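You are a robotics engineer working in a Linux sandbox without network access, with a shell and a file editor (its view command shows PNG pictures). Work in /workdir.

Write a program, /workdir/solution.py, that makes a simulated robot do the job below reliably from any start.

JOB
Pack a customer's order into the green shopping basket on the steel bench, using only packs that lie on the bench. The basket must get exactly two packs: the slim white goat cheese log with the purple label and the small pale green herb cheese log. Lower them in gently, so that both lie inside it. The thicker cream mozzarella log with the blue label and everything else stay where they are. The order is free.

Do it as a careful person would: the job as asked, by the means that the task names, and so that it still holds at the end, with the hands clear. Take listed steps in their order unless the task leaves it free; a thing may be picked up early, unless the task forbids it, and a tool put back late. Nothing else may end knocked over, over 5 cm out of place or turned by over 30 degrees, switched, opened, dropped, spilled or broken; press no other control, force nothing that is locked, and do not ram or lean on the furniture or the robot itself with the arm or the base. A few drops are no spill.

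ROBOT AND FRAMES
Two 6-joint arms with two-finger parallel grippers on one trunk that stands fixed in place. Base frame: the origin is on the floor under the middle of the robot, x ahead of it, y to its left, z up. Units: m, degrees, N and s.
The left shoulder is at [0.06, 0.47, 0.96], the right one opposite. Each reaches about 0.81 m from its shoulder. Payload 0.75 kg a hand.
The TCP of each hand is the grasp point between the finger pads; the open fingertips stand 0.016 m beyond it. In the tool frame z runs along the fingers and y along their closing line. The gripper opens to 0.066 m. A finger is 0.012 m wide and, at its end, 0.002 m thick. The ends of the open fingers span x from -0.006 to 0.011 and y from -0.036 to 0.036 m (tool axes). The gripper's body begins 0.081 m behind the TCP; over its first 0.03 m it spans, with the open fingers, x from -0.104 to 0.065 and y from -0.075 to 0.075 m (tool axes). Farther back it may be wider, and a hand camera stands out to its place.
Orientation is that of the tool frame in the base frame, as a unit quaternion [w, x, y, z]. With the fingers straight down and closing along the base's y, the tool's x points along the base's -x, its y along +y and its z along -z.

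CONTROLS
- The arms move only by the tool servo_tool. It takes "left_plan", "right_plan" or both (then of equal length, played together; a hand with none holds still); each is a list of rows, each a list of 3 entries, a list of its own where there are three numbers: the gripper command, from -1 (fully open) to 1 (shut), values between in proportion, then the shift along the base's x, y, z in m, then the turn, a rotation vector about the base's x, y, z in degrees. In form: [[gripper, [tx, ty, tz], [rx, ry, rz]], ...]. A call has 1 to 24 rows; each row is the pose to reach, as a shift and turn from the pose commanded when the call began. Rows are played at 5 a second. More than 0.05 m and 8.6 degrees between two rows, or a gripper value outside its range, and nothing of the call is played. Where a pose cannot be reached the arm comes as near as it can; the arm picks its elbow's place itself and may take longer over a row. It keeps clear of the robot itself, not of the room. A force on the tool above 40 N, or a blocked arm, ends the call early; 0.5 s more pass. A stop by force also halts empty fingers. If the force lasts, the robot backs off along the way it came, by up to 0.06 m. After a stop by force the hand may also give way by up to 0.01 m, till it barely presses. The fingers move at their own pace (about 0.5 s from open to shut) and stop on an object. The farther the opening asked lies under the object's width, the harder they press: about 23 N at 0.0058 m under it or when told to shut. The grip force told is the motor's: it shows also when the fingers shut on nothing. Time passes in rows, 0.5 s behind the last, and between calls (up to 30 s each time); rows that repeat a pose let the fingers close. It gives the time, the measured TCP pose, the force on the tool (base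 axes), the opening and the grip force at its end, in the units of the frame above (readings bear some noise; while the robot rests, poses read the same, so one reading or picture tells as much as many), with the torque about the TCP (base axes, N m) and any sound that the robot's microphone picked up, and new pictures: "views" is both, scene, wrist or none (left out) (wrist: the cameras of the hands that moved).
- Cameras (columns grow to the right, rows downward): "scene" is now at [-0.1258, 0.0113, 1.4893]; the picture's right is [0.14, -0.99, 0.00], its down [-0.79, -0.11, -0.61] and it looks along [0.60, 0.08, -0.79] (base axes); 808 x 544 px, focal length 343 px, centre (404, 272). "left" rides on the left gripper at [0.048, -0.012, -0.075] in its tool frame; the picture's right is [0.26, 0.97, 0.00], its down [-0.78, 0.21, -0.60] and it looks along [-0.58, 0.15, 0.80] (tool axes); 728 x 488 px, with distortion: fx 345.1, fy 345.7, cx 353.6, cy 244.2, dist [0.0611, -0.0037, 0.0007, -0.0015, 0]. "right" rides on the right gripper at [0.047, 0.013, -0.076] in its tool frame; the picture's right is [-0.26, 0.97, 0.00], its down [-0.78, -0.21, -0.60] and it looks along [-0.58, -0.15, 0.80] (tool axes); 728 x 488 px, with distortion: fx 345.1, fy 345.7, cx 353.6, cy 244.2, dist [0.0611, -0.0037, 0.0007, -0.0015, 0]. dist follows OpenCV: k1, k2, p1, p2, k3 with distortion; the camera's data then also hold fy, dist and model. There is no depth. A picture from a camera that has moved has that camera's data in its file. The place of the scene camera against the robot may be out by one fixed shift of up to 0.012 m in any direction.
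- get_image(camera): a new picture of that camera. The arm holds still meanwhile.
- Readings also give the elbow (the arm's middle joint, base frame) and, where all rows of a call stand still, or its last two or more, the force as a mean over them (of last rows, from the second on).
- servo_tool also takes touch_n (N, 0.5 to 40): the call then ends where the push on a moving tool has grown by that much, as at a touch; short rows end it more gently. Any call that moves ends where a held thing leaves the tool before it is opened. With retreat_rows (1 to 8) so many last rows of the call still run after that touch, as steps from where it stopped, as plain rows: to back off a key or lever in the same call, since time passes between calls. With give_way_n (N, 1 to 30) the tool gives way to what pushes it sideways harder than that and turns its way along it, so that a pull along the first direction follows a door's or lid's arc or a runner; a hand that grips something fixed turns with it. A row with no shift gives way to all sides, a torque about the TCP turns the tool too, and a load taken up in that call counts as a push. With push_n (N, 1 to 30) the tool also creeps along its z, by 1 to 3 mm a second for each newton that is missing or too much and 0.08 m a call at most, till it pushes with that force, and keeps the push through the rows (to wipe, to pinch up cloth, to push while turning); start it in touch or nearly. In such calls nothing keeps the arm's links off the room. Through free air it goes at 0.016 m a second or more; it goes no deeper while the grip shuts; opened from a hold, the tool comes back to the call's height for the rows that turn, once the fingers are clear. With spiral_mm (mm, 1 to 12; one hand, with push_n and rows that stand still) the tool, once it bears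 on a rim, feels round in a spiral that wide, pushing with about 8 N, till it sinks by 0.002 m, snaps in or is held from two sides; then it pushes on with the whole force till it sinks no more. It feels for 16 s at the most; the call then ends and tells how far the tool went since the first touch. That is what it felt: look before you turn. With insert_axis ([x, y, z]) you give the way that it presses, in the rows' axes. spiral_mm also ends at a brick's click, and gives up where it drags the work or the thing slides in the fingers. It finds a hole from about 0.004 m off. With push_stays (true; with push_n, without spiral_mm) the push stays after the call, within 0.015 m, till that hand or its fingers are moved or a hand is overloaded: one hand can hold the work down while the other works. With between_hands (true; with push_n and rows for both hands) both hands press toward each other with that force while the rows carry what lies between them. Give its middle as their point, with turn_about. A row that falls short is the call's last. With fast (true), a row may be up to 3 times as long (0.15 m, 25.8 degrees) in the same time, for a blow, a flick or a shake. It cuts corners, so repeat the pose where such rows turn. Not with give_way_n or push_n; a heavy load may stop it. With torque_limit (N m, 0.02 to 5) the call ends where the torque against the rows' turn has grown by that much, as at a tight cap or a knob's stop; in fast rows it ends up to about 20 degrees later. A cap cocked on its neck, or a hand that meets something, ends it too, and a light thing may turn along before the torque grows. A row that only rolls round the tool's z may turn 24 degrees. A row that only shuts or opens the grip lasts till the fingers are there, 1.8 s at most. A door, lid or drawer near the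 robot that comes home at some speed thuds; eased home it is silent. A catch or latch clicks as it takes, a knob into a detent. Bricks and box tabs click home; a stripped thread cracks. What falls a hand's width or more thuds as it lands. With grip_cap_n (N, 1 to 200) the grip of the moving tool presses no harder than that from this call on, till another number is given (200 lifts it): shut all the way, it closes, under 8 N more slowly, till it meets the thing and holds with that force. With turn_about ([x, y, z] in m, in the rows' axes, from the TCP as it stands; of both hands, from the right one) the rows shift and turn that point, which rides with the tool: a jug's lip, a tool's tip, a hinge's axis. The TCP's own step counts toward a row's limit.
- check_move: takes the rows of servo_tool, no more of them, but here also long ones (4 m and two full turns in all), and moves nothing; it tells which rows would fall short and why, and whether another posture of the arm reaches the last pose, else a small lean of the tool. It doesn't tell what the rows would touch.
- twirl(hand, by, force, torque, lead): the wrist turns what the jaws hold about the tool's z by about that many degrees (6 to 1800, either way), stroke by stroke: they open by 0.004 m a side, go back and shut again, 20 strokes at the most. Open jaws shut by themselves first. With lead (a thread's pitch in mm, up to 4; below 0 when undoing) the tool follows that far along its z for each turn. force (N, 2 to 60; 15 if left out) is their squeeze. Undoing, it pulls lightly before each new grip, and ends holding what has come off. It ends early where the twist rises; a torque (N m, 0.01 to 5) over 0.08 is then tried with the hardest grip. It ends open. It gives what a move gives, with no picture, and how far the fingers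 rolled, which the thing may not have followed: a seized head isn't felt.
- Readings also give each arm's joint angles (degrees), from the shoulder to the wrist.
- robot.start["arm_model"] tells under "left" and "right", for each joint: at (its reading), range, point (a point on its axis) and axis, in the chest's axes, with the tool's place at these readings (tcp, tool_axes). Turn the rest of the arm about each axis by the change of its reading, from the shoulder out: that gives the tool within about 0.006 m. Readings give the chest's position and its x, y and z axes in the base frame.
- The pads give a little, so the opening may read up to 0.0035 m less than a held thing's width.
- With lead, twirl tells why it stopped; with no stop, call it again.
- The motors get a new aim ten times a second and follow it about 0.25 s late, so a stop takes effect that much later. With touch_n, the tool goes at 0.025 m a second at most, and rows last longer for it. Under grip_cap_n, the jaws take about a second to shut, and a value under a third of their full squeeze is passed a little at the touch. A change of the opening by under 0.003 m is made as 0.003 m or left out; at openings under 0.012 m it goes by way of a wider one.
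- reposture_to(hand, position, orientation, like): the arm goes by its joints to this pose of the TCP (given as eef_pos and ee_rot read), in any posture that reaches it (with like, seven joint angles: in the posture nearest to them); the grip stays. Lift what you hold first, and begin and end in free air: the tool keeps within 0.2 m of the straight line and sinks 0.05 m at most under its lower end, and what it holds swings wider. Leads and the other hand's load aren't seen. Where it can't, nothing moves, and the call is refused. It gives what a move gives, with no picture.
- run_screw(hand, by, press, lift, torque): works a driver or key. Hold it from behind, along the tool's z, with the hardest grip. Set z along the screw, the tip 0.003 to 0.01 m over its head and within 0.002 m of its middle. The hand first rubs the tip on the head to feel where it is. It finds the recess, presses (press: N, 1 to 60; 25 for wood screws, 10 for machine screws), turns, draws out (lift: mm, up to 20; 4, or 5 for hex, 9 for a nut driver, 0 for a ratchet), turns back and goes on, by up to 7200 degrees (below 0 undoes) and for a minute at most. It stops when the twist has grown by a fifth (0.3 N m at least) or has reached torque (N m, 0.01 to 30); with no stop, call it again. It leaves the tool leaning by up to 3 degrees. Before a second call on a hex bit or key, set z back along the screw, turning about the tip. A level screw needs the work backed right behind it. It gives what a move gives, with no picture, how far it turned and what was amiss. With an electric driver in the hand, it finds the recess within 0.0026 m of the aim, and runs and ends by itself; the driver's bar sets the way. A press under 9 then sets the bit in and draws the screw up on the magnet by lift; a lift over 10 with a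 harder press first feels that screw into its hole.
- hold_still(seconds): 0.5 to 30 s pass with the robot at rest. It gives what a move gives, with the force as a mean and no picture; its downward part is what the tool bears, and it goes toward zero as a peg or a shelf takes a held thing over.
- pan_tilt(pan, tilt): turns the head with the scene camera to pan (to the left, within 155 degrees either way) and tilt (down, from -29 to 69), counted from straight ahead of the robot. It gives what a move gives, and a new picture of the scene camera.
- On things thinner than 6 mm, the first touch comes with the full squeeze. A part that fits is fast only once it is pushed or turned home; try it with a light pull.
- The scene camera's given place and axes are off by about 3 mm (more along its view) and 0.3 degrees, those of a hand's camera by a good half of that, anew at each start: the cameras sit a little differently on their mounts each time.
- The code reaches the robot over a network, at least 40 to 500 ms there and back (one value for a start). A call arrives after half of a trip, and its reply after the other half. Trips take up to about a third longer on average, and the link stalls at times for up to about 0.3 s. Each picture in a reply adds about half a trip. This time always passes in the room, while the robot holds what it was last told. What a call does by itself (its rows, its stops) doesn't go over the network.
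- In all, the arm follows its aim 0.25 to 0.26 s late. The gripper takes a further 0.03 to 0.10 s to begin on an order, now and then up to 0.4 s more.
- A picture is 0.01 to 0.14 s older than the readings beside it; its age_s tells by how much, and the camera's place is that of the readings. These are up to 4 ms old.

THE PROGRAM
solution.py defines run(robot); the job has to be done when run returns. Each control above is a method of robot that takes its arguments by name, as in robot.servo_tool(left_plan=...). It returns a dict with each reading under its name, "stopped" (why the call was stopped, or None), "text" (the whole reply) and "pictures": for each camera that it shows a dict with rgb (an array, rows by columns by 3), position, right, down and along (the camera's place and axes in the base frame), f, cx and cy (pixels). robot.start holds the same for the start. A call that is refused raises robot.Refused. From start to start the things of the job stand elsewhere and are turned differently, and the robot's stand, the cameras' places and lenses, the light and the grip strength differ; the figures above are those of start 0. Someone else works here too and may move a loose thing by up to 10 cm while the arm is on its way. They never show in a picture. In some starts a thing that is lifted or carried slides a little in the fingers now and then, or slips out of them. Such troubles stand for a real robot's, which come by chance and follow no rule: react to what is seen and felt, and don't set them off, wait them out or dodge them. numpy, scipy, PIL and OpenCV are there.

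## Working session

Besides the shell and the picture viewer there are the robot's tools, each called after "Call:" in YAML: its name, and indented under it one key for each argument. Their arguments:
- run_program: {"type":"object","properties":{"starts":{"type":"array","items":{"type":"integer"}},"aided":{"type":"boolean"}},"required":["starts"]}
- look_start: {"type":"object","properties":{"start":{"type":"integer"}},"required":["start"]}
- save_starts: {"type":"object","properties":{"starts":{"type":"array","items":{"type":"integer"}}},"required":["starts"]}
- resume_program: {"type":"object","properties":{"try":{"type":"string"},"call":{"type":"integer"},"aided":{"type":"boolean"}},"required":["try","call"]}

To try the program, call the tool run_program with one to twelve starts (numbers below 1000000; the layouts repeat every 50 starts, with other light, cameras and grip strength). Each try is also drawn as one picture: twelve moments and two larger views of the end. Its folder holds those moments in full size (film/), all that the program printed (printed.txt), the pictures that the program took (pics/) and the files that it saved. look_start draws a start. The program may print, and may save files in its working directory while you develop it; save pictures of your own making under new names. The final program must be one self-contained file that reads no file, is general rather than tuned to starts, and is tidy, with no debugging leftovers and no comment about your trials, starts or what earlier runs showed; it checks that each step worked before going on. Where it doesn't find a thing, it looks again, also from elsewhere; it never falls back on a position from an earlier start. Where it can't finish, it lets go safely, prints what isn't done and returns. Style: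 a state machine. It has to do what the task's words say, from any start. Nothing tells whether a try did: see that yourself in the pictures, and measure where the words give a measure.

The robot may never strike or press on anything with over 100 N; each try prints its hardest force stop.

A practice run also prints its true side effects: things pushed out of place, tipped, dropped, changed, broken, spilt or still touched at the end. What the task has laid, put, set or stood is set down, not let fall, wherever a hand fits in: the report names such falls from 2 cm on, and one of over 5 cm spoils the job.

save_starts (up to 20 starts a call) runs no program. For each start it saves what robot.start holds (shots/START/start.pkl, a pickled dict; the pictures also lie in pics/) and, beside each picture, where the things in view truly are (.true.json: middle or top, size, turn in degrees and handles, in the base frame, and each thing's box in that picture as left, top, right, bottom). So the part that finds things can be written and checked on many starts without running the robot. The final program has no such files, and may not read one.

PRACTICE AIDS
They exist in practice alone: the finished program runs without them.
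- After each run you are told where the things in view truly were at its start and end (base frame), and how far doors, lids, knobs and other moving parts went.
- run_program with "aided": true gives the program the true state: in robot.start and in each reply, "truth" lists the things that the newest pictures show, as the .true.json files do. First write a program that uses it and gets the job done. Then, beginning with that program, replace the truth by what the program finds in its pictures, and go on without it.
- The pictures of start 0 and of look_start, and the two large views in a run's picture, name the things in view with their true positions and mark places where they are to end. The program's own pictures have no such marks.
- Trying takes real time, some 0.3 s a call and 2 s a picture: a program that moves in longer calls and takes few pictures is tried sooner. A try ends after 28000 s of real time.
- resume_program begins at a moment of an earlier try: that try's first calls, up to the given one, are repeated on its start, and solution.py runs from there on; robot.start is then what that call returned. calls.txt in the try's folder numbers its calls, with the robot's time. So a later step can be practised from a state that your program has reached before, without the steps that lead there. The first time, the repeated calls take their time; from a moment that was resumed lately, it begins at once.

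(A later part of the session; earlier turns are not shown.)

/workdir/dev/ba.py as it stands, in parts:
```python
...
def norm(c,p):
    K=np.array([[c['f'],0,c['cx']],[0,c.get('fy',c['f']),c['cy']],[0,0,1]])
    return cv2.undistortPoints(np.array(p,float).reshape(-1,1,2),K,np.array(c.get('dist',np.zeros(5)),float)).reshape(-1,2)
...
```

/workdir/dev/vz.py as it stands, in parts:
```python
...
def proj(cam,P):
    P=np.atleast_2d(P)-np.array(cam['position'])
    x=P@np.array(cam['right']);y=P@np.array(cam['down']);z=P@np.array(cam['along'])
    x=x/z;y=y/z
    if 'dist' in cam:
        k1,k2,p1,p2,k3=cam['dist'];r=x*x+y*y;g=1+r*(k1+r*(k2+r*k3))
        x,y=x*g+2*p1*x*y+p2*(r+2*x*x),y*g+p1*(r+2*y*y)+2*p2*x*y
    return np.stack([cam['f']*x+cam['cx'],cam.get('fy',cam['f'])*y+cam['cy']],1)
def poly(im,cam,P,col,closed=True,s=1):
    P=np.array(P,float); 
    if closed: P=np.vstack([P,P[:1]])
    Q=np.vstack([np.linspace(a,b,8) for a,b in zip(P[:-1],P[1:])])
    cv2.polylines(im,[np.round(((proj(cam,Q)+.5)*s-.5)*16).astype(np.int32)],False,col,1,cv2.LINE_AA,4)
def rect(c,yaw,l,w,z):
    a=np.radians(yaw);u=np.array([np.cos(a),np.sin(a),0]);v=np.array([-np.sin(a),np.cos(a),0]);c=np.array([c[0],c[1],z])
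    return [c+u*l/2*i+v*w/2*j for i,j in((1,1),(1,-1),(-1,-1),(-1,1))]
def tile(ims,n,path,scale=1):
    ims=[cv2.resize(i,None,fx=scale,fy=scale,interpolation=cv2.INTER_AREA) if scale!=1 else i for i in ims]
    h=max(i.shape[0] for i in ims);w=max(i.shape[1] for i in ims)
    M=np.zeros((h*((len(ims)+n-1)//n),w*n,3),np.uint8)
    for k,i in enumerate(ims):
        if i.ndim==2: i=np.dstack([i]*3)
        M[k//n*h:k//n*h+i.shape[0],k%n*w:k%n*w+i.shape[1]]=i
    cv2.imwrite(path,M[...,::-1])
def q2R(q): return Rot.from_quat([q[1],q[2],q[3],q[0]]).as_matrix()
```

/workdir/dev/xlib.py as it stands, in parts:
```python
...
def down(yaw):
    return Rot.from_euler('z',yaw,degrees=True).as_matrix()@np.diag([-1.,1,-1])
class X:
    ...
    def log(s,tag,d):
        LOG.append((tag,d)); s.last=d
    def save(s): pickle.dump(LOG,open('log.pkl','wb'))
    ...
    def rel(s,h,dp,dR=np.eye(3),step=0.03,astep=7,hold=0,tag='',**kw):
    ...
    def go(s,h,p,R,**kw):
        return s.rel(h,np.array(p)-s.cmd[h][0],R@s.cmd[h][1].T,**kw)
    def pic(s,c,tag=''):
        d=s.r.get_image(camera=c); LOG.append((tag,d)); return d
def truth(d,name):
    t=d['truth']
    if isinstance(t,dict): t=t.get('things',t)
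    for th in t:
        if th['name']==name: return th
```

View /tmp/a.png

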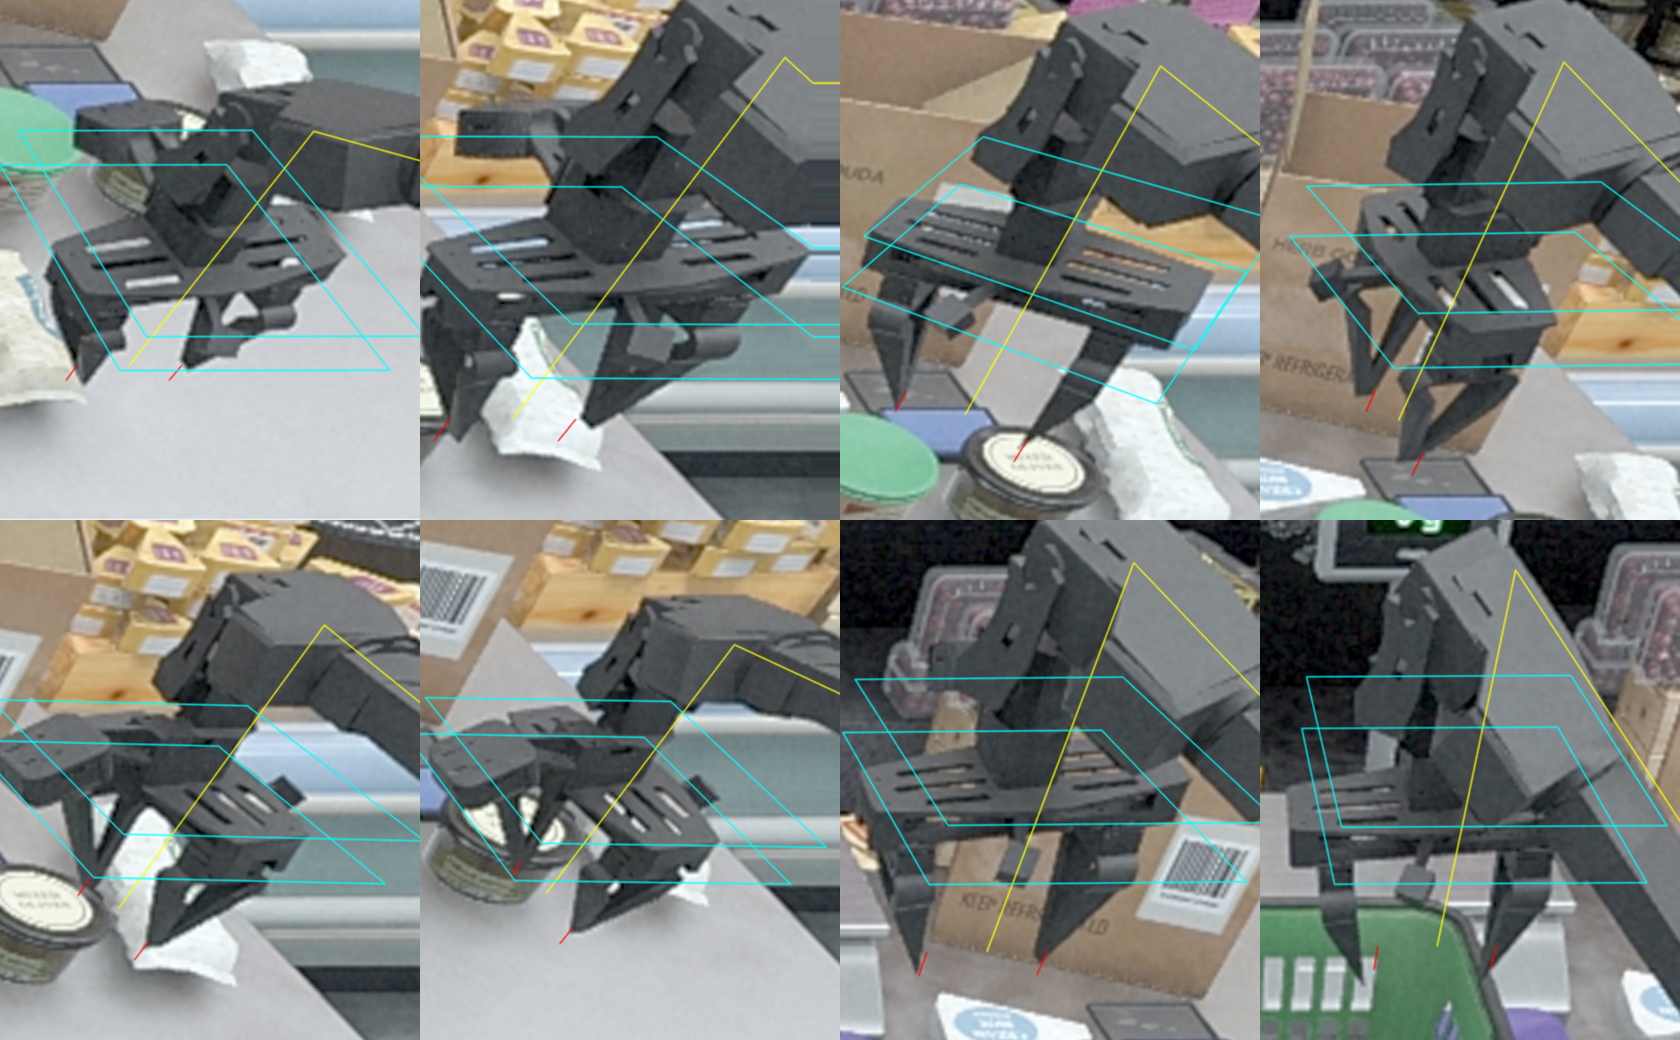

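```bash
cd /workdir; cat > /tmp/v.py <<'E'
import sys; sys.path.insert(0,'/workdir/dev')
from vz import *
ims=[]
for st in (12,15,18,16):
    d=pickle.load(open(f'shots/{st}/start.pkl','rb'));cam=d['pictures']['scene'];s=3
    im=cv2.resize(cam['rgb'],None,fx=s,fy=s,interpolation=cv2.INTER_CUBIC)
    t=[t for t in json.load(open(f'shots/{st}/pics/000_scene.true.json'))['things'] if t['name']=='shopping basket'][0]
    a=rect(t['centre'],t['yaw'],0.43,0.30,1.03);b=rect(t['centre'],t['yaw'],0.35,0.22,0.8)
    poly(im,cam,a,(255,0,0),True,s);poly(im,cam,b,(255,255,0),True,s)
    for p,q in zip(a,b): poly(im,cam,[p,q],(0,255,255),False,s)
    c=(proj(cam,np.array(t['centre'])+[0,0,0.02])[0]*s).astype(int)
    ims.append(cv2.getRectSubPix(im,(820,660),(float(c[0]),float(c[1]))))
tile(ims,2,'/tmp/a.png')
E
python3 /tmp/v.py
```

```text
(no output)
```

View /tmp/a.png

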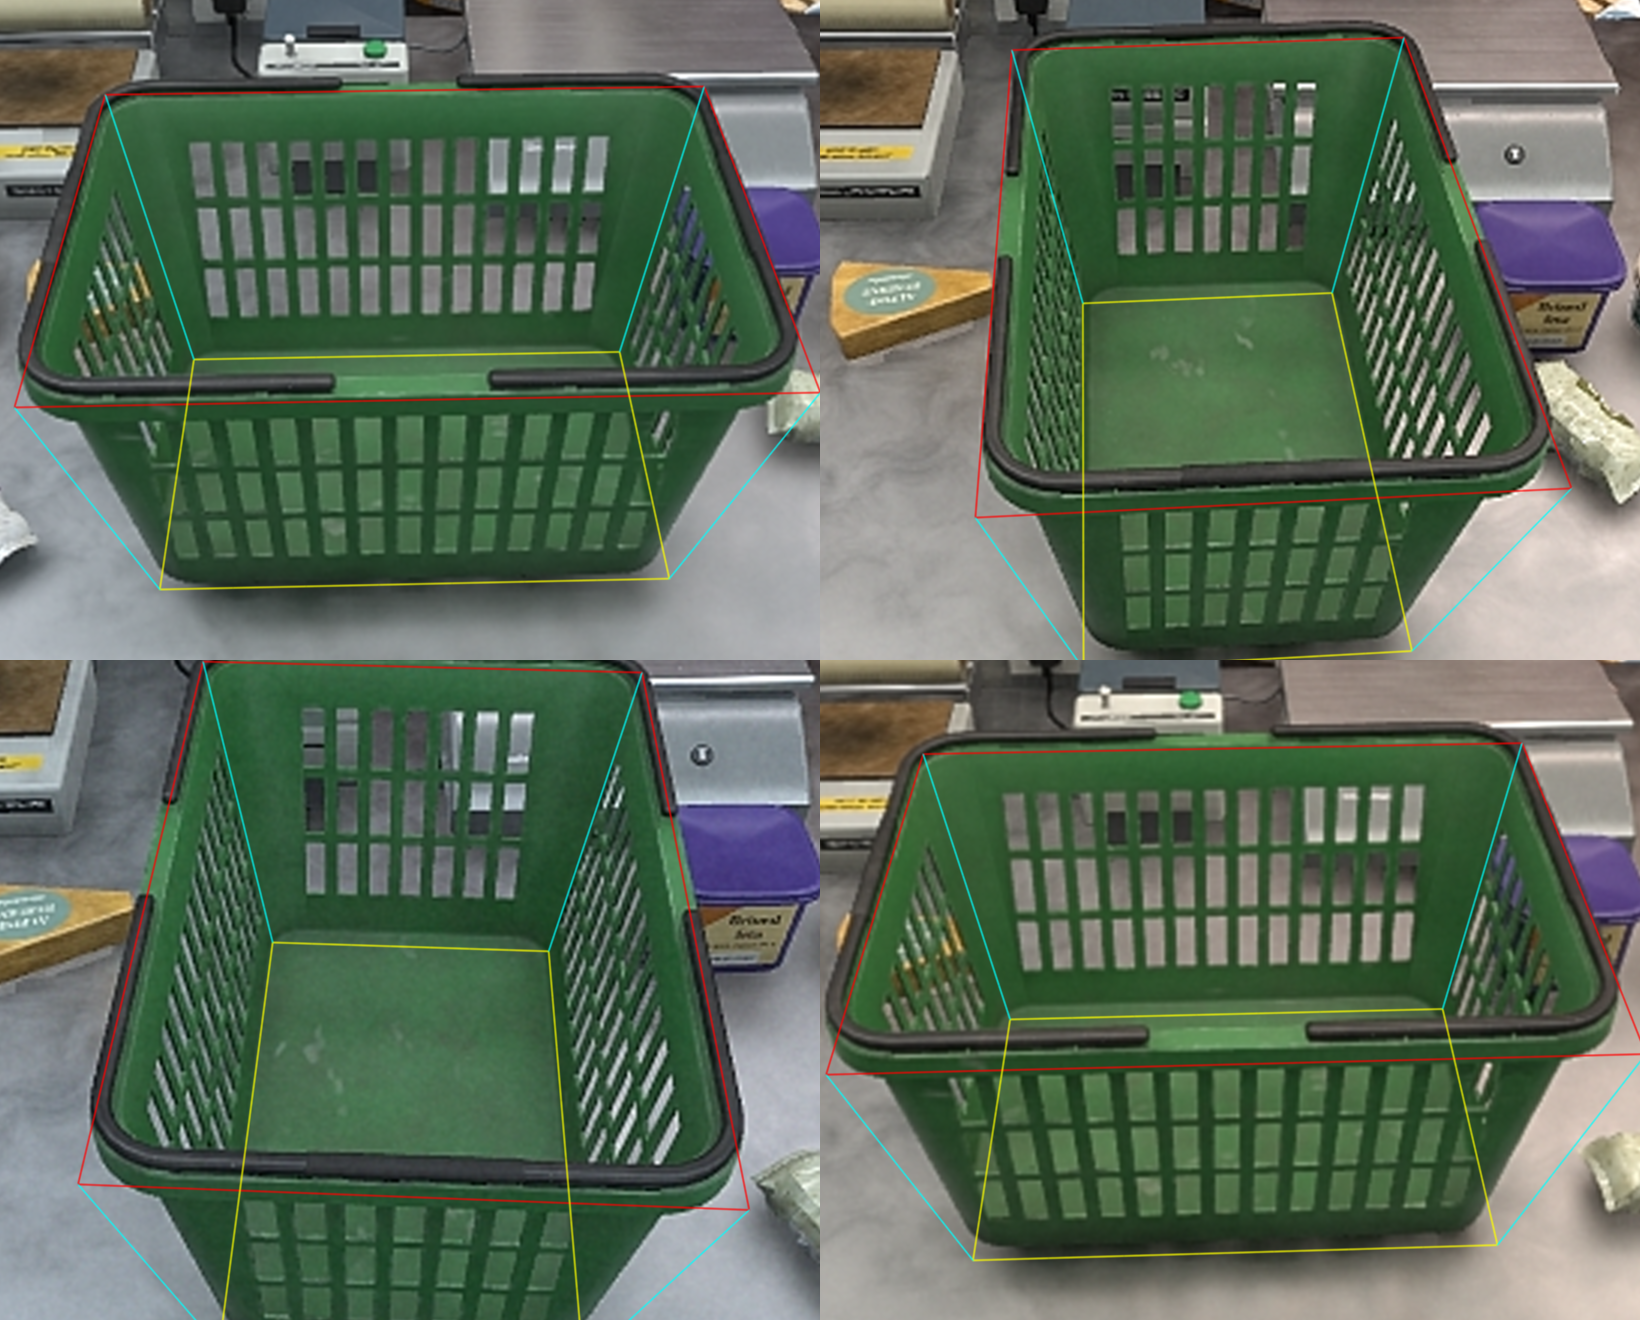

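```bash
cd /workdir; cat > dev/e3.py <<'E'
def look_rot(along,down_hint,h):
    sg=1 if h=='left' else -1
    C=np.array([[0.26*sg,0.97,0],[-0.78,0.21*sg,-0.60],[-0.58,0.15*sg,0.80]]).T
    a=np.array(along,float);a/=np.linalg.norm(a);r=np.cross(down_hint,a);r/=np.linalg.norm(r);d=np.cross(a,r)
    return Rot.from_matrix(np.array([r,d,a]).T@C.T).as_matrix()
def run(robot):
    x=X(robot)
    try:
        d=robot.pan_tilt(pan=-35,tilt=35); x.log('pan',d)
        x.go('right',[0.3,-0.45,1.10],down(0))
        x.go('right',[0.47,-0.33,1.0],down(0),views='both',tag='v')
        R=look_rot([0.15,-1,-0.05],[0,0,1],'left')
        x.go('left',[0.32,0.2,1.25],Rot.from_euler('x',-40,degrees=True).as_matrix()@down(-90))
        x.go('left',[0.33,-0.02,1.16],R,views='both',tag='v')
        for yaw in (-45,-90,0,90,135):
            x.go('right',[0.47,-0.33,1.0],down(yaw),views='both',tag='v'); x.pic('left','l')
        x.go('right',[0.40,-0.30,1.12],down(0),views='both',tag='v'); x.pic('left','l')
        x.go('right',[0.40,-0.30,1.12],down(90),views='both',tag='v'); x.pic('left','l')
    finally: x.save()
E
cat dev/xlib.py dev/e3.py > solution.py
```

```text
(no output)
```

Call:
run_program:
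  starts: [11]

```text
start 11: the program ran to its end; ended at 34 s after 19 calls; force stops 0; side effects: none; picture: runs/004_start11/film.png
truly, at the start (base frame, m): goat log pack middle [0.357, 0.267, 0.821], turned 58.0 degrees; shopping basket middle [0.445, -0.111, 0.915], turned 3.0 degrees; herb log pack middle [0.42, -0.412, 0.821], turned 5.0 degrees; mozzarella log pack middle [0.39, -0.54, 0.825], turned 0.0 degrees; shopping basket left handle middle [0.283, -0.119, 1.034], turned to 90.0 degrees (shut 90.0, open -12.0); tub lid middle [0.575, -0.35, 0.885], turned -90.0 degrees; tub lid middle [0.57, -0.48, 0.851], turned -90.0 degrees; herb feta tub middle [0.57, -0.48, 0.826], turned -90.0 degrees; tub lid middle [0.58, -0.61, 0.86], turned -80.0 degrees; expired brined feta tub middle [0.575, -0.35, 0.843], turned -90.0 degrees; spare price tag middle [0.56, 0.47, 0.801], turned -90.0 degrees
truly, at the end (base frame, m): goat log pack middle [0.357, 0.267, 0.821], turned 58.0 degrees; shopping basket middle [0.445, -0.111, 0.915], turned 3.0 degrees; herb log pack middle [0.42, -0.412, 0.821], turned 5.0 degrees; shopping basket left handle middle [0.283, -0.119, 1.034], turned to 90.0 degrees (shut 90.0, open -12.0); tub lid middle [0.575, -0.35, 0.885], turned -90.0 degrees; shopping basket right handle middle [0.607, -0.101, 1.034], turned to 90.0 degrees (shut 90.0, open -12.0); expired brined feta tub middle [0.575, -0.35, 0.843], turned -90.0 degrees; tub lid middle [0.57, -0.48, 0.851], turned -90.0 degrees; mozzarella log pack middle [0.39, -0.54, 0.825], turned 0.0 degrees; herb feta tub middle [0.57, -0.48, 0.826], turned -90.0 degrees; deli scale tare button middle [0.721, -0.36, 0.864], slid to -0.0 (shut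 0.0, open 0.002); tub lid middle [0.58, -0.61, 0.86], turned -80.0 degrees
truly, parts that move: shopping basket left handle turns from 90 (shut) to -12 (open) degrees: 90 at the start, 90 to 90 on the way, 90 at the end; shopping basket right handle turns from 90 (shut) to -12 (open) degrees: 90 at the start, 90 to 90 on the way, 90 at the end; deli scale tare button slides from 0 (shut) to 2 (open) mm: -0 at the start, -0 to -0 on the way, -0 at the end
 right t 2.9 cmd [ 0.3  -0.45  1.1 ] err mm [ 1.4 -0.4  1.1] rot [0. 1. 0.] F [12.8, -0.9, 8.7] w 0.0661 0.2 [4.6, -20.9, 0.0, 103.4, 0.1, 98.6, 4.6]
v right t 5.1 cmd [ 0.47 -0.33  1.  ] err mm [-6.1  0.1 -1. ] rot [-0.3  0.7  0. ] F [-16.1, -6.0, -4.0] w 0.0661 0.0 [19.1, 14.5, 0.0, 82.5, 0.0, 83.8, 19.1]
 left t 8.7 cmd [0.32 0.2  1.25] err mm [-0.2  3.4 -2.7] rot [0.1 1.  0.5] F [-10.1, 7.5, -14.3] w 0.0661 0.1 [28.0, -5.9, 0.0, 69.0, 34.8, 94.9, -51.1]
v left t 10.9 cmd [ 0.33 -0.02  1.16] err mm [ 0.   3.4 -5.2] rot [ 0.5  0.6 -0.4] F [-9.4, 15.5, -9.9] w 0.0661 0.2 [53.4, 12.0, 0.0, 69.8, 26.6, 55.1, -49.8]
v right t 13.1 cmd [ 0.47 -0.33  1.  ] err mm [-2.6  0.2 -0.9] rot [-0.6  0.1  0.3] F [-6.3, -3.1, 0.2] w 0.0661 0.1 [19.2, 14.8, 0.0, 82.1, -0.5, 83.4, 63.9]
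v right t 15.5 cmd [ 0.47 -0.33  1.  ] err mm [-2.8 -0.6 -3.2] rot [-1.1  0.9  0.2] F [-17.3, -6.9, -7.1] w 0.0661 0.1 [19.2, 15.3, 0.0, 81.8, -0.7, 84.1, 109.1]
v right t 19.1 cmd [ 0.47 -0.33  1.  ] err mm [-0.4  0.6 -4.6] rot [-0.5  0.3 -0.5] F [7.1, 2.4, 3.7] w 0.0661 0.0 [19.1, 15.4, 0.0, 82.0, -0.3, 83.1, 19.6]
v right t 22.6 cmd [ 0.47 -0.33  1.  ] err mm [-2.3 -0.7 -5. ] rot [ 0.2  1.1 -0.3] F [-8.3, -1.1, -3.4] w 0.0661 0.0 [18.6, 15.4, 0.0, 82.0, 0.5, 83.6, -71.2]
v right t 25.0 cmd [ 0.47 -0.33  1.  ] err mm [-2.8 -0.8 -4.1] rot [ 0.1  1.3 -0.5] F [-16.0, -6.5, -6.0] w 0.0661 0.0 [18.6, 15.4, 0.0, 81.9, 0.5, 83.9, -115.9]
v right t 30.0 cmd [ 0.4  -0.3   1.12] err mm [  2.4   1.6 -16.6] rot [-1.   1.6  0.2] F [0.8, -0.9, -9.1] w 0.0661 0.0 [26.7, 6.7, 0.0, 73.3, -0.2, 101.9, 26.4]
v right t 33.6 cmd [ 0.4  -0.3   1.12] err mm [ 1.4  1.9 -9.5] rot [-0.3  1.6 -0.3] F [-2.8, -1.3, -7.4] w 0.0661 0.1 [26.5, 6.6, 0.0, 72.0, 0.4, 103.0, -63.2]
```

```bash
cd /workdir; cat > /tmp/v.py <<'E'
import sys; sys.path.insert(0,'/workdir/dev')
from vz import *
L=pickle.load(open('runs/004_start11/log.pkl','rb'))
V=[(L[i-1][1],d) for i,(t,d) in enumerate(L) if t=='l']
ims=[]
for i in (1,2,3,5):
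    d,e=V[i];cam=e['pictures']['left'];s=2
    im=cv2.resize(cam['rgb'],None,fx=s,fy=s,interpolation=cv2.INTER_CUBIC)
    im=(255*(im/255.)**0.6).astype(np.uint8)
    R=q2R(d['right_ee_rot']);p=np.array(d['right_eef_pos'])
    T=lambda P:np.array(P)@R.T+p
    for sg in(1,-1): poly(im,cam,T([[0,0.034*sg,0.016],[0,0.034*sg,-0.0]]),(255,0,0),False,s)
    poly(im,cam,T([[0,0,0],[0,0,-0.2]]),(255,255,0),False,s)
    W=T([0,0,-0.2]);E=np.array(d['right_elbow']);f=(W-E)/0.3;up=np.array([0,0,1.])-f*f[2];up/=np.linalg.norm(up)
    poly(im,cam,[W,E],(255,255,0),False,s)
    for k in(-1,1): poly(im,cam,[W+k*up*0.025,E+k*up*0.025],(0,255,255),False,s)
    for k in np.arange(0,0.31,0.05): poly(im,cam,[W-f*k-up*0.025,W-f*k+up*0.025],(0,255,255),False,s)
    ims.append(im[:,:][::-1,::-1] if cam['down'][2]>0 else im)
tile(ims,2,'/tmp/a.png',0.6)
E
python3 /tmp/v.py
```

```text
(no output)
```

View /tmp/a.png

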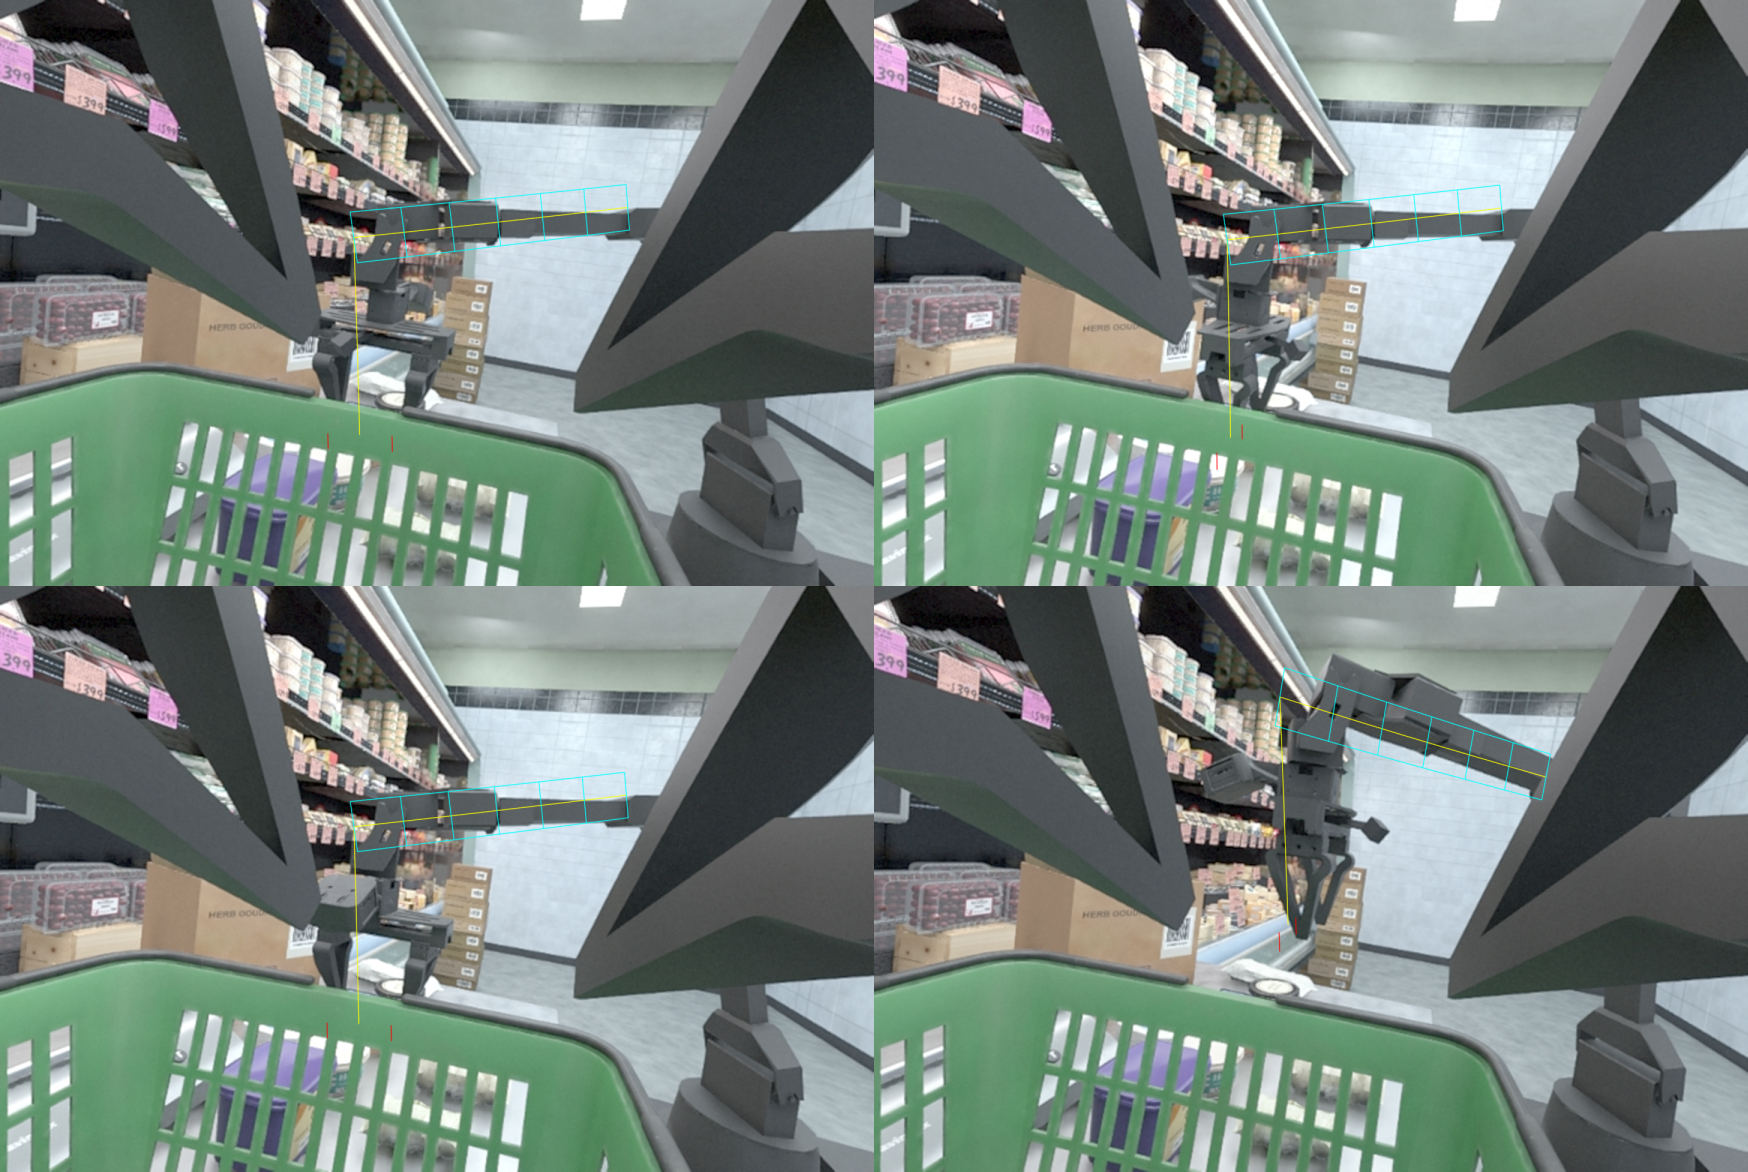

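```bash
cd /workdir; cat > dev/kin.py <<'E'
import numpy as np
from scipy.spatial.transform import Rotation as Rot
# boxes: lo, hi
TOOL=[((-0.006,-0.038,-0.005),(0.011,0.038,0.016)),((-0.016,-0.05,-0.04),(0.02,0.05,-0.005)),((-0.03,-0.062,-0.081),(0.03,0.062,-0.04)),
      ((-0.035,-0.078,-0.106),(0.035,0.078,-0.072)),((0.03,-0.028,-0.092),(0.065,0.028,-0.06)),((-0.106,-0.024,-0.135),(-0.03,0.024,-0.088)),((-0.032,-0.03,-0.2),(0.032,0.03,-0.106))]
FORE=[((-0.06,-0.035,-0.02),(0.018,0.035,0.02)),((-0.125,-0.04,-0.02),(-0.06,0.04,0.02)),((-0.3,-0.02,-0.012),(-0.125,0.02,0.012))]
E
cat > /tmp/v.py <<'E'
import sys; sys.path.insert(0,'/workdir/dev')
from vz import *
from kin import *
L=pickle.load(open('runs/004_start11/log.pkl','rb'))
V=[(L[i-1][1],d) for i,(t,d) in enumerate(L) if t=='l']
ims=[]
def box(im,cam,T,b,col,s):
    lo,hi=b
    for z in(lo[2],hi[2]): poly(im,cam,T([[lo[0],lo[1],z],[lo[0],hi[1],z],[hi[0],hi[1],z],[hi[0],lo[1],z]]),col,True,s)
    for x in(lo[0],hi[0]):
        for y in(lo[1],hi[1]): poly(im,cam,T([[x,y,lo[2]],[x,y,hi[2]]]),col,False,s)
for i,c in ((5,'left'),(6,'left'),(5,'scene'),(6,'scene')):
    d,e=V[i];cam=dict((e if c=='left' else d)['pictures'][c]);s=3
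    if c=='left':
        dR=Rot.from_rotvec([1.7,0,3.4],degrees=True).as_matrix()
        for k in('right','down','along'): cam[k]=dR@cam[k]
    im=cv2.resize(cam['rgb'],None,fx=s,fy=s,interpolation=cv2.INTER_CUBIC)
    im=(255*(im/255.)**0.6).astype(np.uint8)
    R=q2R(d['right_ee_rot']);p=np.array(d['right_eef_pos'])
    T=lambda P:np.array(P)@R.T+p
    W=T([0,0,-0.2]);E=np.array(d['right_elbow']);f=(W-E)/0.3;y=np.cross(f,R[:,2]);y/=np.linalg.norm(y);F=np.array([f,y,np.cross(f,y)]).T
    for b in TOOL: box(im,cam,T,b,(255,255,0),s)
    for b in FORE: box(im,cam,lambda P:np.array(P)@F.T+W,b,(0,255,255),s)
    cc=(proj(cam,T([0,0,-0.13])-f*0.05)[0]*s)
    im=cv2.getRectSubPix(im,(700,620),(float(cc[0]),float(cc[1])))
    ims.append(im[::-1,::-1] if cam['down'][2]>0 else im)
tile(ims,2,'/tmp/a.png')
E
python3 /tmp/v.py
```

```text
(no output)
```

View /tmp/a.png

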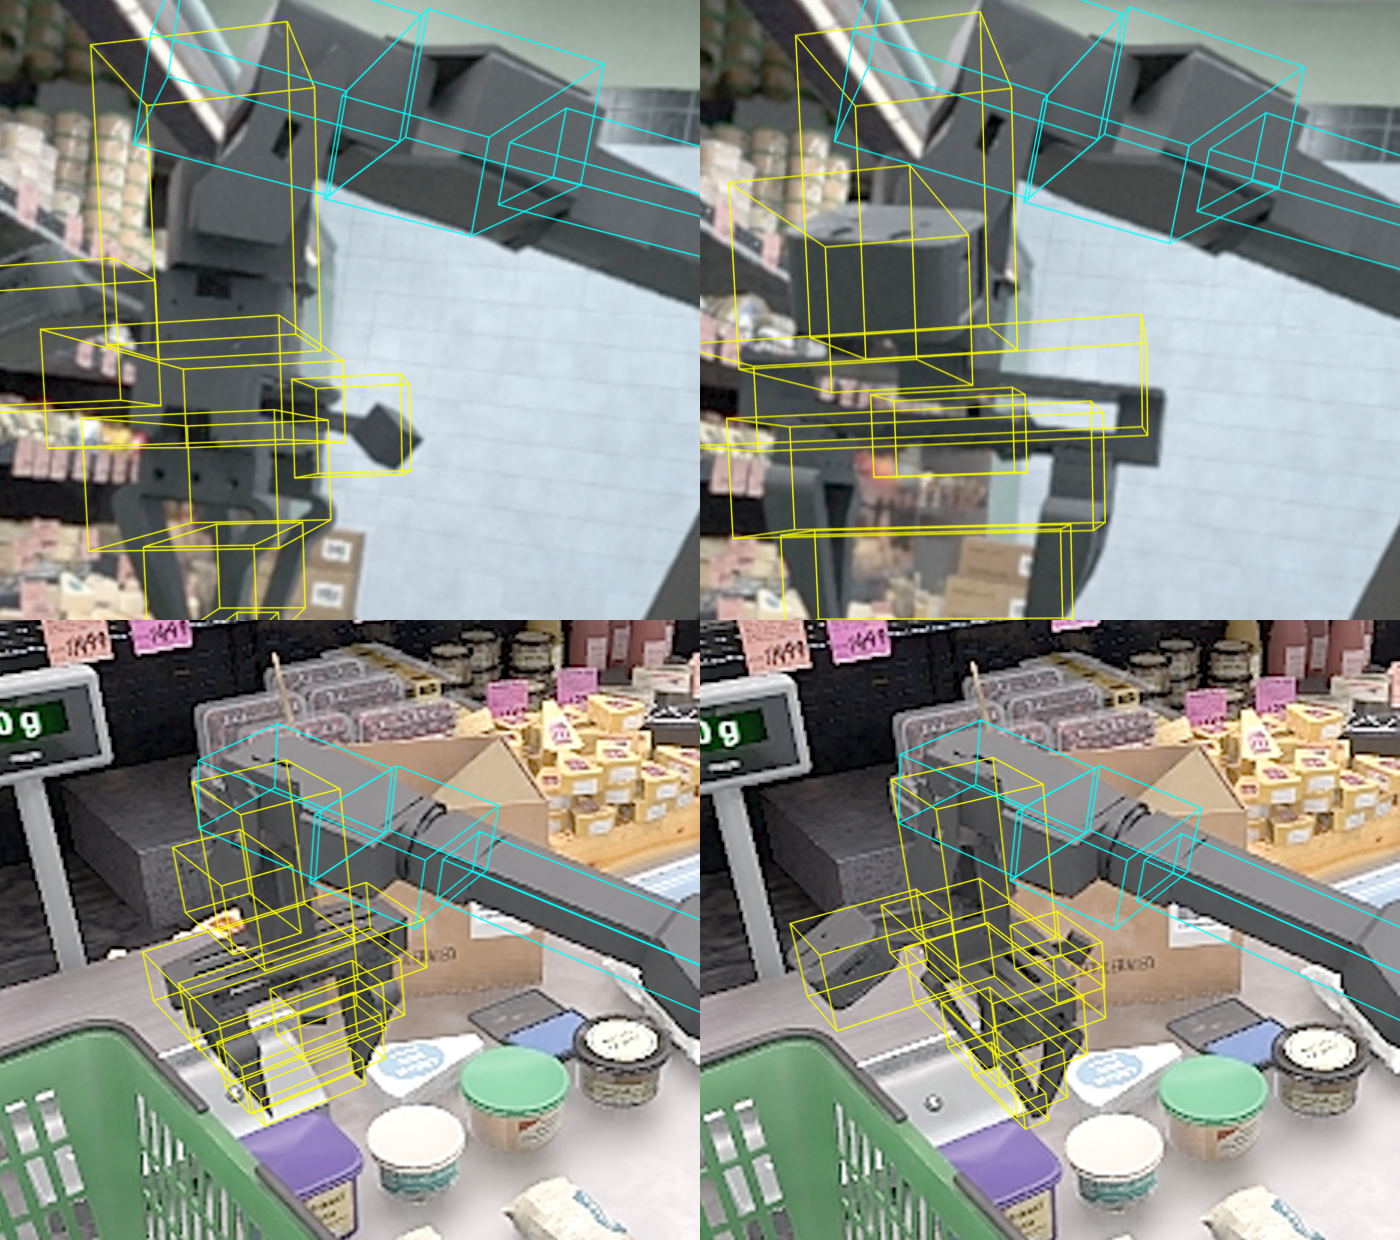

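```bash
cd /workdir; cat >> dev/kin.py <<'E'
def boxpts(boxes,step=0.02):
    out=[]
    for lo,hi in boxes:
        ax=[np.linspace(a,b,max(2,int(np.ceil((b-a)/step))+1)) for a,b in zip(lo,hi)]
        G=np.stack(np.meshgrid(*ax,indexing='ij'),-1).reshape(-1,3)
        out.append(G[((G==lo)|(G==hi)).sum(1)>=2])
    return np.vstack(out)
TP=boxpts(TOOL);FP=boxpts(FORE,0.012)
L1,L2,LT=0.3058,0.3,0.1997
def arm(h,p,R):
    S=np.array([0.06,0.47 if h=='left' else -0.47,0.96]);W=p-LT*R[:,2];d=W-S;D=np.linalg.norm(d)
    if D>0.6: return None
    e=d/D;up=np.array([0,0,1.])-e*e[2];up/=np.linalg.norm(up);a=(L1**2-L2**2+D*D)/(2*D)
    E=S+a*e+np.sqrt(L1**2-a*a)*up;f=(W-E)/L2;y=np.cross(f,R[:,2]);y/=np.linalg.norm(y)
    return W,np.array([f,y,np.cross(f,y)]).T
def rr(a,b,A,B,r):
    x=np.abs(a)-A+r;y=np.abs(b)-B+r
    return np.hypot(np.maximum(x,0),np.maximum(y,0))+np.minimum(np.maximum(x,y),0)-r
def bsdf(P,b):
    c,s=np.cos(b[2]),np.sin(b[2]);x=P[:,0]-b[0];y=P[:,1]-b[1];u=c*x+s*y;v=c*y-s*x;z=P[:,2]
    t=np.clip((z-0.8)/0.23,0,1)
    wall=np.hypot(np.abs(rr(u,v,0.17+0.032*t,0.105+0.032*t,0.035)),np.maximum(z-1.03,0))-0.002
    rim=rr(rr(u,v,0.208,0.143,0.042),z-1.027,0.008,0.014,0.006)
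    return np.minimum(wall,rim)
E
cat > /tmp/f.py <<'E'
import sys,json; sys.path.insert(0,'/workdir/dev')
from kin import *
from scipy.optimize import minimize
rng=np.random.default_rng(0)
def ev(x,h,b,zt,parts=False):
    p=np.array([x[0],x[1],zt]);R=Rot.from_rotvec([x[3],x[4],0]).as_matrix()@Rot.from_euler('z',x[2]).as_matrix()@np.diag([-1.,1,-1])
    a=arm(h,p,R)
    if a is None: return -0.05-np.linalg.norm(p-LT*R[:,2]-[0.06,0.47 if h=='left' else -0.47,0.96])*.1
    ct=bsdf(TP@R.T+p,b).min();cf=bsdf(FP@a[1].T+a[0],b).min()
    pk=np.array([[i*0.075,j*0.025,0] for i in(-1,1) for j in(-1,1)])@R.T+p
    c,s=np.cos(b[2]),np.sin(b[2]);X=pk[:,0]-b[0];Y=pk[:,1]-b[1]
    cp=-rr(c*X+s*Y,c*Y-s*X,0.173,0.108,0.035).max()
    # forearm must be above the rim
    if parts: return ct,cf,cp
    return min(ct-0.01,cf,cp-0.005)
seen=set()
for s in range(20):
    t=[t for t in json.load(open(f'shots/{s}/pics/000_scene.true.json'))['things'] if t['name']=='shopping basket'][0]
    b=(t['centre'][0],t['centre'][1],np.radians(t['yaw']))
    if b in seen: continue
    seen.add(b)
    o=f'{s} {b[0]} {b[1]} {t["yaw"]}'
    for h in('left','right'):
        best=None
        for k in range(14):
            x0=np.r_[b[0]-0.04,b[1]+(0.03 if h=='left' else -0.03),rng.uniform(-3.14,3.14),(-0.15 if h=='left' else 0.15),-0.1]
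            r=minimize(lambda x:-ev(x*[.1,.1,1,1,1],h,b,0.834),x0/[.1,.1,1,1,1],method='Nelder-Mead',options=dict(maxfev=500,initial_simplex=x0/[.1,.1,1,1,1]+np.vstack([np.zeros(5),np.eye(5)*0.2])))
            if best is None or r.fun<best.fun: best=r
        x=best.x*[.1,.1,1,1,1]
        o+=f' | {h} {np.round(np.array(ev(x,h,b,0.834,True))*1000)} d {np.round(x[:2]-b[:2],3)} yaw {np.degrees(x[2]):.0f} tilt {np.degrees(np.hypot(*x[3:])):.0f}'
    print(o)
E
python3 /tmp/f.py
```

```text
0 0.528 -0.031 -179.0 | left [ 6. -4. 43.] d [-0.041  0.038] yaw -179 tilt 10 | right [15.  5. 33.] d [-0.066  0.002] yaw 143 tilt 5
1 0.42 -0.02 -90.0 | left [33. 22. 27.] d [0.003 0.067] yaw -75 tilt 3 | right [40. 30. 59.] d [-0.011 -0.039] yaw -90 tilt 7
2 0.42 0.03 -90.0 | left [40. 30. 71.] d [-0.012  0.01 ] yaw -91 tilt 9 | right [30. 19. 28.] d [-0.001 -0.066] yaw 106 tilt 3
3 0.42 -0.07 -90.0 | left [15.  5. 29.] d [-0.015  0.063] yaw 126 tilt 3 | right [40. 42. 72.] d [-0.011 -0.022] yaw 90 tilt 8
4 0.47 -0.02 -90.0 | left [22.  7. 14.] d [-0.015  0.079] yaw -13 tilt 2 | right [32. 20. 30.] d [-0.002 -0.064] yaw 116 tilt 2
5 0.451 0.021 2.0 | left [32. 22. 32.] d [-0.064  0.001] yaw -6 tilt 6 | right [18.  8. 27.] d [-0.074  0.005] yaw 132 tilt 4
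6 0.432 -0.025 0.0 | left [23. 10. 15.] d [-0.048  0.016] yaw -95 tilt 14 | right [38. 28. 75.] d [-0.022 -0.004] yaw 3 tilt 15
9 0.47 -0.07 -90.0 | left [10.  0.  7.] d [-0.026  0.047] yaw 36 tilt 23 | right [40. 30. 60.] d [-0.011 -0.038] yaw 90 tilt 8
11 0.445 -0.111 3.0 | left [ 6. -4. 50.] d [-0.047  0.03 ] yaw 3 tilt 15 | right [40. 48. 58.] d [-0.039 -0.013] yaw 183 tilt 8
15 0.441 -0.041 3.0 | left [11. -0. 20.] d [-0.057  0.012] yaw -127 tilt 16 | right [40. 30. 64.] d [-0.033 -0.012] yaw 182 tilt 8
18 0.406 -0.048 176.0 | left [19.  9. 47.] d [-0.05   0.029] yaw -7 tilt 14 | right [40. 31. 61.] d [-0.038 -0.02 ] yaw 176 tilt 14
19 0.425 -0.01 -177.0 | left [32. 16. 21.] d [-0.075 -0.006] yaw -2 tilt 6 | right [37. 27. 44.] d [-0.052 -0.01 ] yaw 7 tilt 8
```

```bash
cd /workdir; cat > /tmp/f.py <<'E'
import sys,json; sys.path.insert(0,'/workdir/dev')
from kin import *
from scipy.optimize import differential_evolution as de
FP=FP[FP[:,0]>-0.25]
def loc(P,b):
    c,s=np.cos(b[2]),np.sin(b[2]);x=P[...,0]-b[0];y=P[...,1]-b[1];return c*x+s*y,c*y-s*x,P[...,2]
def ev(X,h,b,mt=0.018,mf=0.012,full=False):
    X=np.atleast_2d(X.T);n=len(X)
    p=X[:,[0,1,5]];R=Rot.from_rotvec(np.c_[X[:,3:5],np.zeros(n)]).as_matrix()@Rot.from_euler('z',X[:,2]).as_matrix()@np.diag([-1.,1,-1])
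    S=np.array([0.06,0.47 if h=='left' else -0.47,0.96]);W=p-LT*R[:,:,2];d=W-S;D=np.linalg.norm(d,axis=1,keepdims=True);over=np.maximum(D[:,0]-0.598,0);e=d/D;D=np.minimum(D,0.6)
    up=np.array([0,0,1.])-e*e[:,2:];up/=np.linalg.norm(up,axis=1,keepdims=True);a=(L1**2-L2**2+D*D)/(2*D)
    f=(D-a)*e-np.sqrt(L1**2-a*a)*up;f/=L2;y=np.cross(f,R[:,:,2]);y/=np.linalg.norm(y,axis=1,keepdims=True);F=np.stack([f,y,np.cross(f,y)],2)
    def free(P):
        u,v,z=loc(P,b);t=np.clip((z-0.8)/0.23,0,1)
        ins=-rr(u,v,0.168+0.032*t,0.103+0.032*t,0.035)
        dz=z-1.041
        return np.where((ins>0)&(dz>0),np.hypot(ins+0.004,dz+0.004)-0.004,np.maximum(ins,dz)).min(1)
    ct=free(TP@R.transpose(0,2,1)+p[:,None]);cf=free(FP@F.transpose(0,2,1)+W[:,None])
    pk=np.array([[i*0.075,j*0.025,0.01] for i in(-1,1) for j in(-1,1)])@R.transpose(0,2,1)+p[:,None];cp=free(pk)
    if full: return ct,cf,cp
    zc=(p+0.01*R[:,:,2])[:,2]-0.825
    return zc+5*(np.maximum(mt-ct,0)+np.maximum(mf-cf,0)+np.maximum(0.012-cp,0)+over)
seen=set()
for s in range(20):
    t=[t for t in json.load(open(f'shots/{s}/pics/000_scene.true.json'))['things'] if t['name']=='shopping basket'][0]
    b=(t['centre'][0],t['centre'][1],np.radians(t['yaw']))
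    if b in seen: continue
    seen.add(b)
    o=f'{s} {b[0]} {b[1]} {t["yaw"]}'
    for h in('left','right'):
        r=de(ev,[(b[0]-.15,b[0]+.1),(b[1]-.15,b[1]+.15),(-3.2,3.2),(-.6,.6),(-.6,.6),(0.79,0.93)],args=(h,b),vectorized=True,updating='deferred',popsize=20,maxiter=100,polish=False,seed=0,tol=1e-4)
        x=r.x
        o+=f' | {h} drop {r.fun*1000:.0f} d {np.round(x[:2]-b[:2],3)} yaw {np.degrees(x[2]):.0f} tilt {np.degrees(x[3:5]).round()}'
    print(o)
E
time python3 /tmp/f.py
```

```text
0 0.528 -0.031 -179.0 | left drop 34 d [-0.077  0.024] yaw -88 tilt [ -9. -10.] | right drop 12 d [-0.078 -0.021] yaw 88 tilt [ 4. -5.]
1 0.42 -0.02 -90.0 | left drop -28 d [0.001 0.073] yaw -74 tilt [ 2. -4.] | right drop -45 d [-0.002 -0.06 ] yaw 42 tilt [0. 0.]
2 0.42 0.03 -90.0 | left drop -45 d [0.005 0.054] yaw -87 tilt [-0.  0.] | right drop -20 d [-0.001 -0.072] yaw -46 tilt [-2. -4.]
3 0.42 -0.07 -90.0 | left drop 12 d [-0.013  0.084] yaw -88 tilt [-3. -6.] | right drop -45 d [ 0.013 -0.072] yaw 174 tilt [0. 0.]
4 0.47 -0.02 -90.0 | left drop 10 d [-0.01   0.085] yaw -89 tilt [-4. -6.] | right drop -23 d [-0.006 -0.067] yaw 77 tilt [2. 1.]
5 0.451 0.021 2.0 | left drop -27 d [-0.071  0.002] yaw -31 tilt [ 3. -5.] | right drop 8 d [-0.073 -0.017] yaw 95 tilt [ 5. -7.]
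6 0.432 -0.025 0.0 | left drop 4 d [-0.068  0.022] yaw 0 tilt [ 1. -7.] | right drop -43 d [-0.067 -0.012] yaw 38 tilt [-3. -7.]
9 0.47 -0.07 -90.0 | left drop 27 d [-0.013  0.088] yaw -90 tilt [-8. -9.] | right drop -45 d [ 0.002 -0.063] yaw 91 tilt [-0. -0.]
11 0.445 -0.111 3.0 | left drop 47 d [-0.082  0.013] yaw -88 tilt [-16.  -9.] | right drop -45 d [-0.016 -0.009] yaw 175 tilt [-0.  0.]
15 0.441 -0.041 3.0 | left drop 15 d [-0.086  0.008] yaw 5 tilt [-7. -8.] | right drop -45 d [-0.075 -0.002] yaw 34 tilt [0. 0.]
18 0.406 -0.048 176.0 | left drop 6 d [-0.083  0.023] yaw -2 tilt [-3. -5.] | right drop -45 d [-0.071  0.015] yaw -7 tilt [0. 0.]
19 0.425 -0.01 -177.0 | left drop -11 d [-0.08  -0.012] yaw 40 tilt [ 0. -5.] | right drop -38 d [-0.068 -0.014] yaw -35 tilt [-3. -5.]
real	0m13.464s
user	0m10.170s
sys	0m3.387s
```

```bash
cd /workdir; cat > dev/e4.py <<'E'
def run(robot):
    x=X(robot)
    try:
        d=robot.pan_tilt(pan=0,tilt=45); x.log('pan',d)
        for h,name,cap in (('left','goat log pack',6),('right','herb log pack',6)):
            th=truth(robot.start,name); c=np.array(th['centre']); yaw=(th['yaw']+90)%180-90
            R=down(yaw); u=-R[:,0]
            x.go(h,[c[0],c[1],1.0],R,tag='h')
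            for zt,off in ((0.826,0),(0.84,0),(0.826,0.03)):
                c=np.array(truth(x.pic('scene'),name)['centre']); q=c[:2]+off*u[:2]
                x.go(h,[*q,0.9],R,tag='h')
                x.go(h,[*q,zt],R,views='wrist',tag='low',step=0.015)
                x.grip[h]=1
                d=x.rel(h,np.zeros(3),hold=8,grip_cap_n=cap,views='wrist',tag='shut')
                d=x.rel(h,np.array([0,0,0.05]),step=0.01,hold=3,views='both',tag='lift'); print(truth(d,name))
                d=robot.hold_still(seconds=3); x.log('hold',d);print(d[h+'_width'],d[h+'_wrist_force'],truth(x.pic('scene'),name))
                d=x.rel(h,np.array([0,0,-0.05]),step=0.01,views='wrist',tag='down'); print(truth(d,name))
                x.grip[h]=-1
                d=x.rel(h,np.zeros(3),hold=3,tag='open')
                x.rel(h,np.array([0,0,0.08]),tag='up')
            x.go(h,[c[0],c[1],1.10],R,tag='h1.10')
    finally: x.save()
E
cat dev/xlib.py dev/e4.py > solution.py
```

```text
(no output)
```

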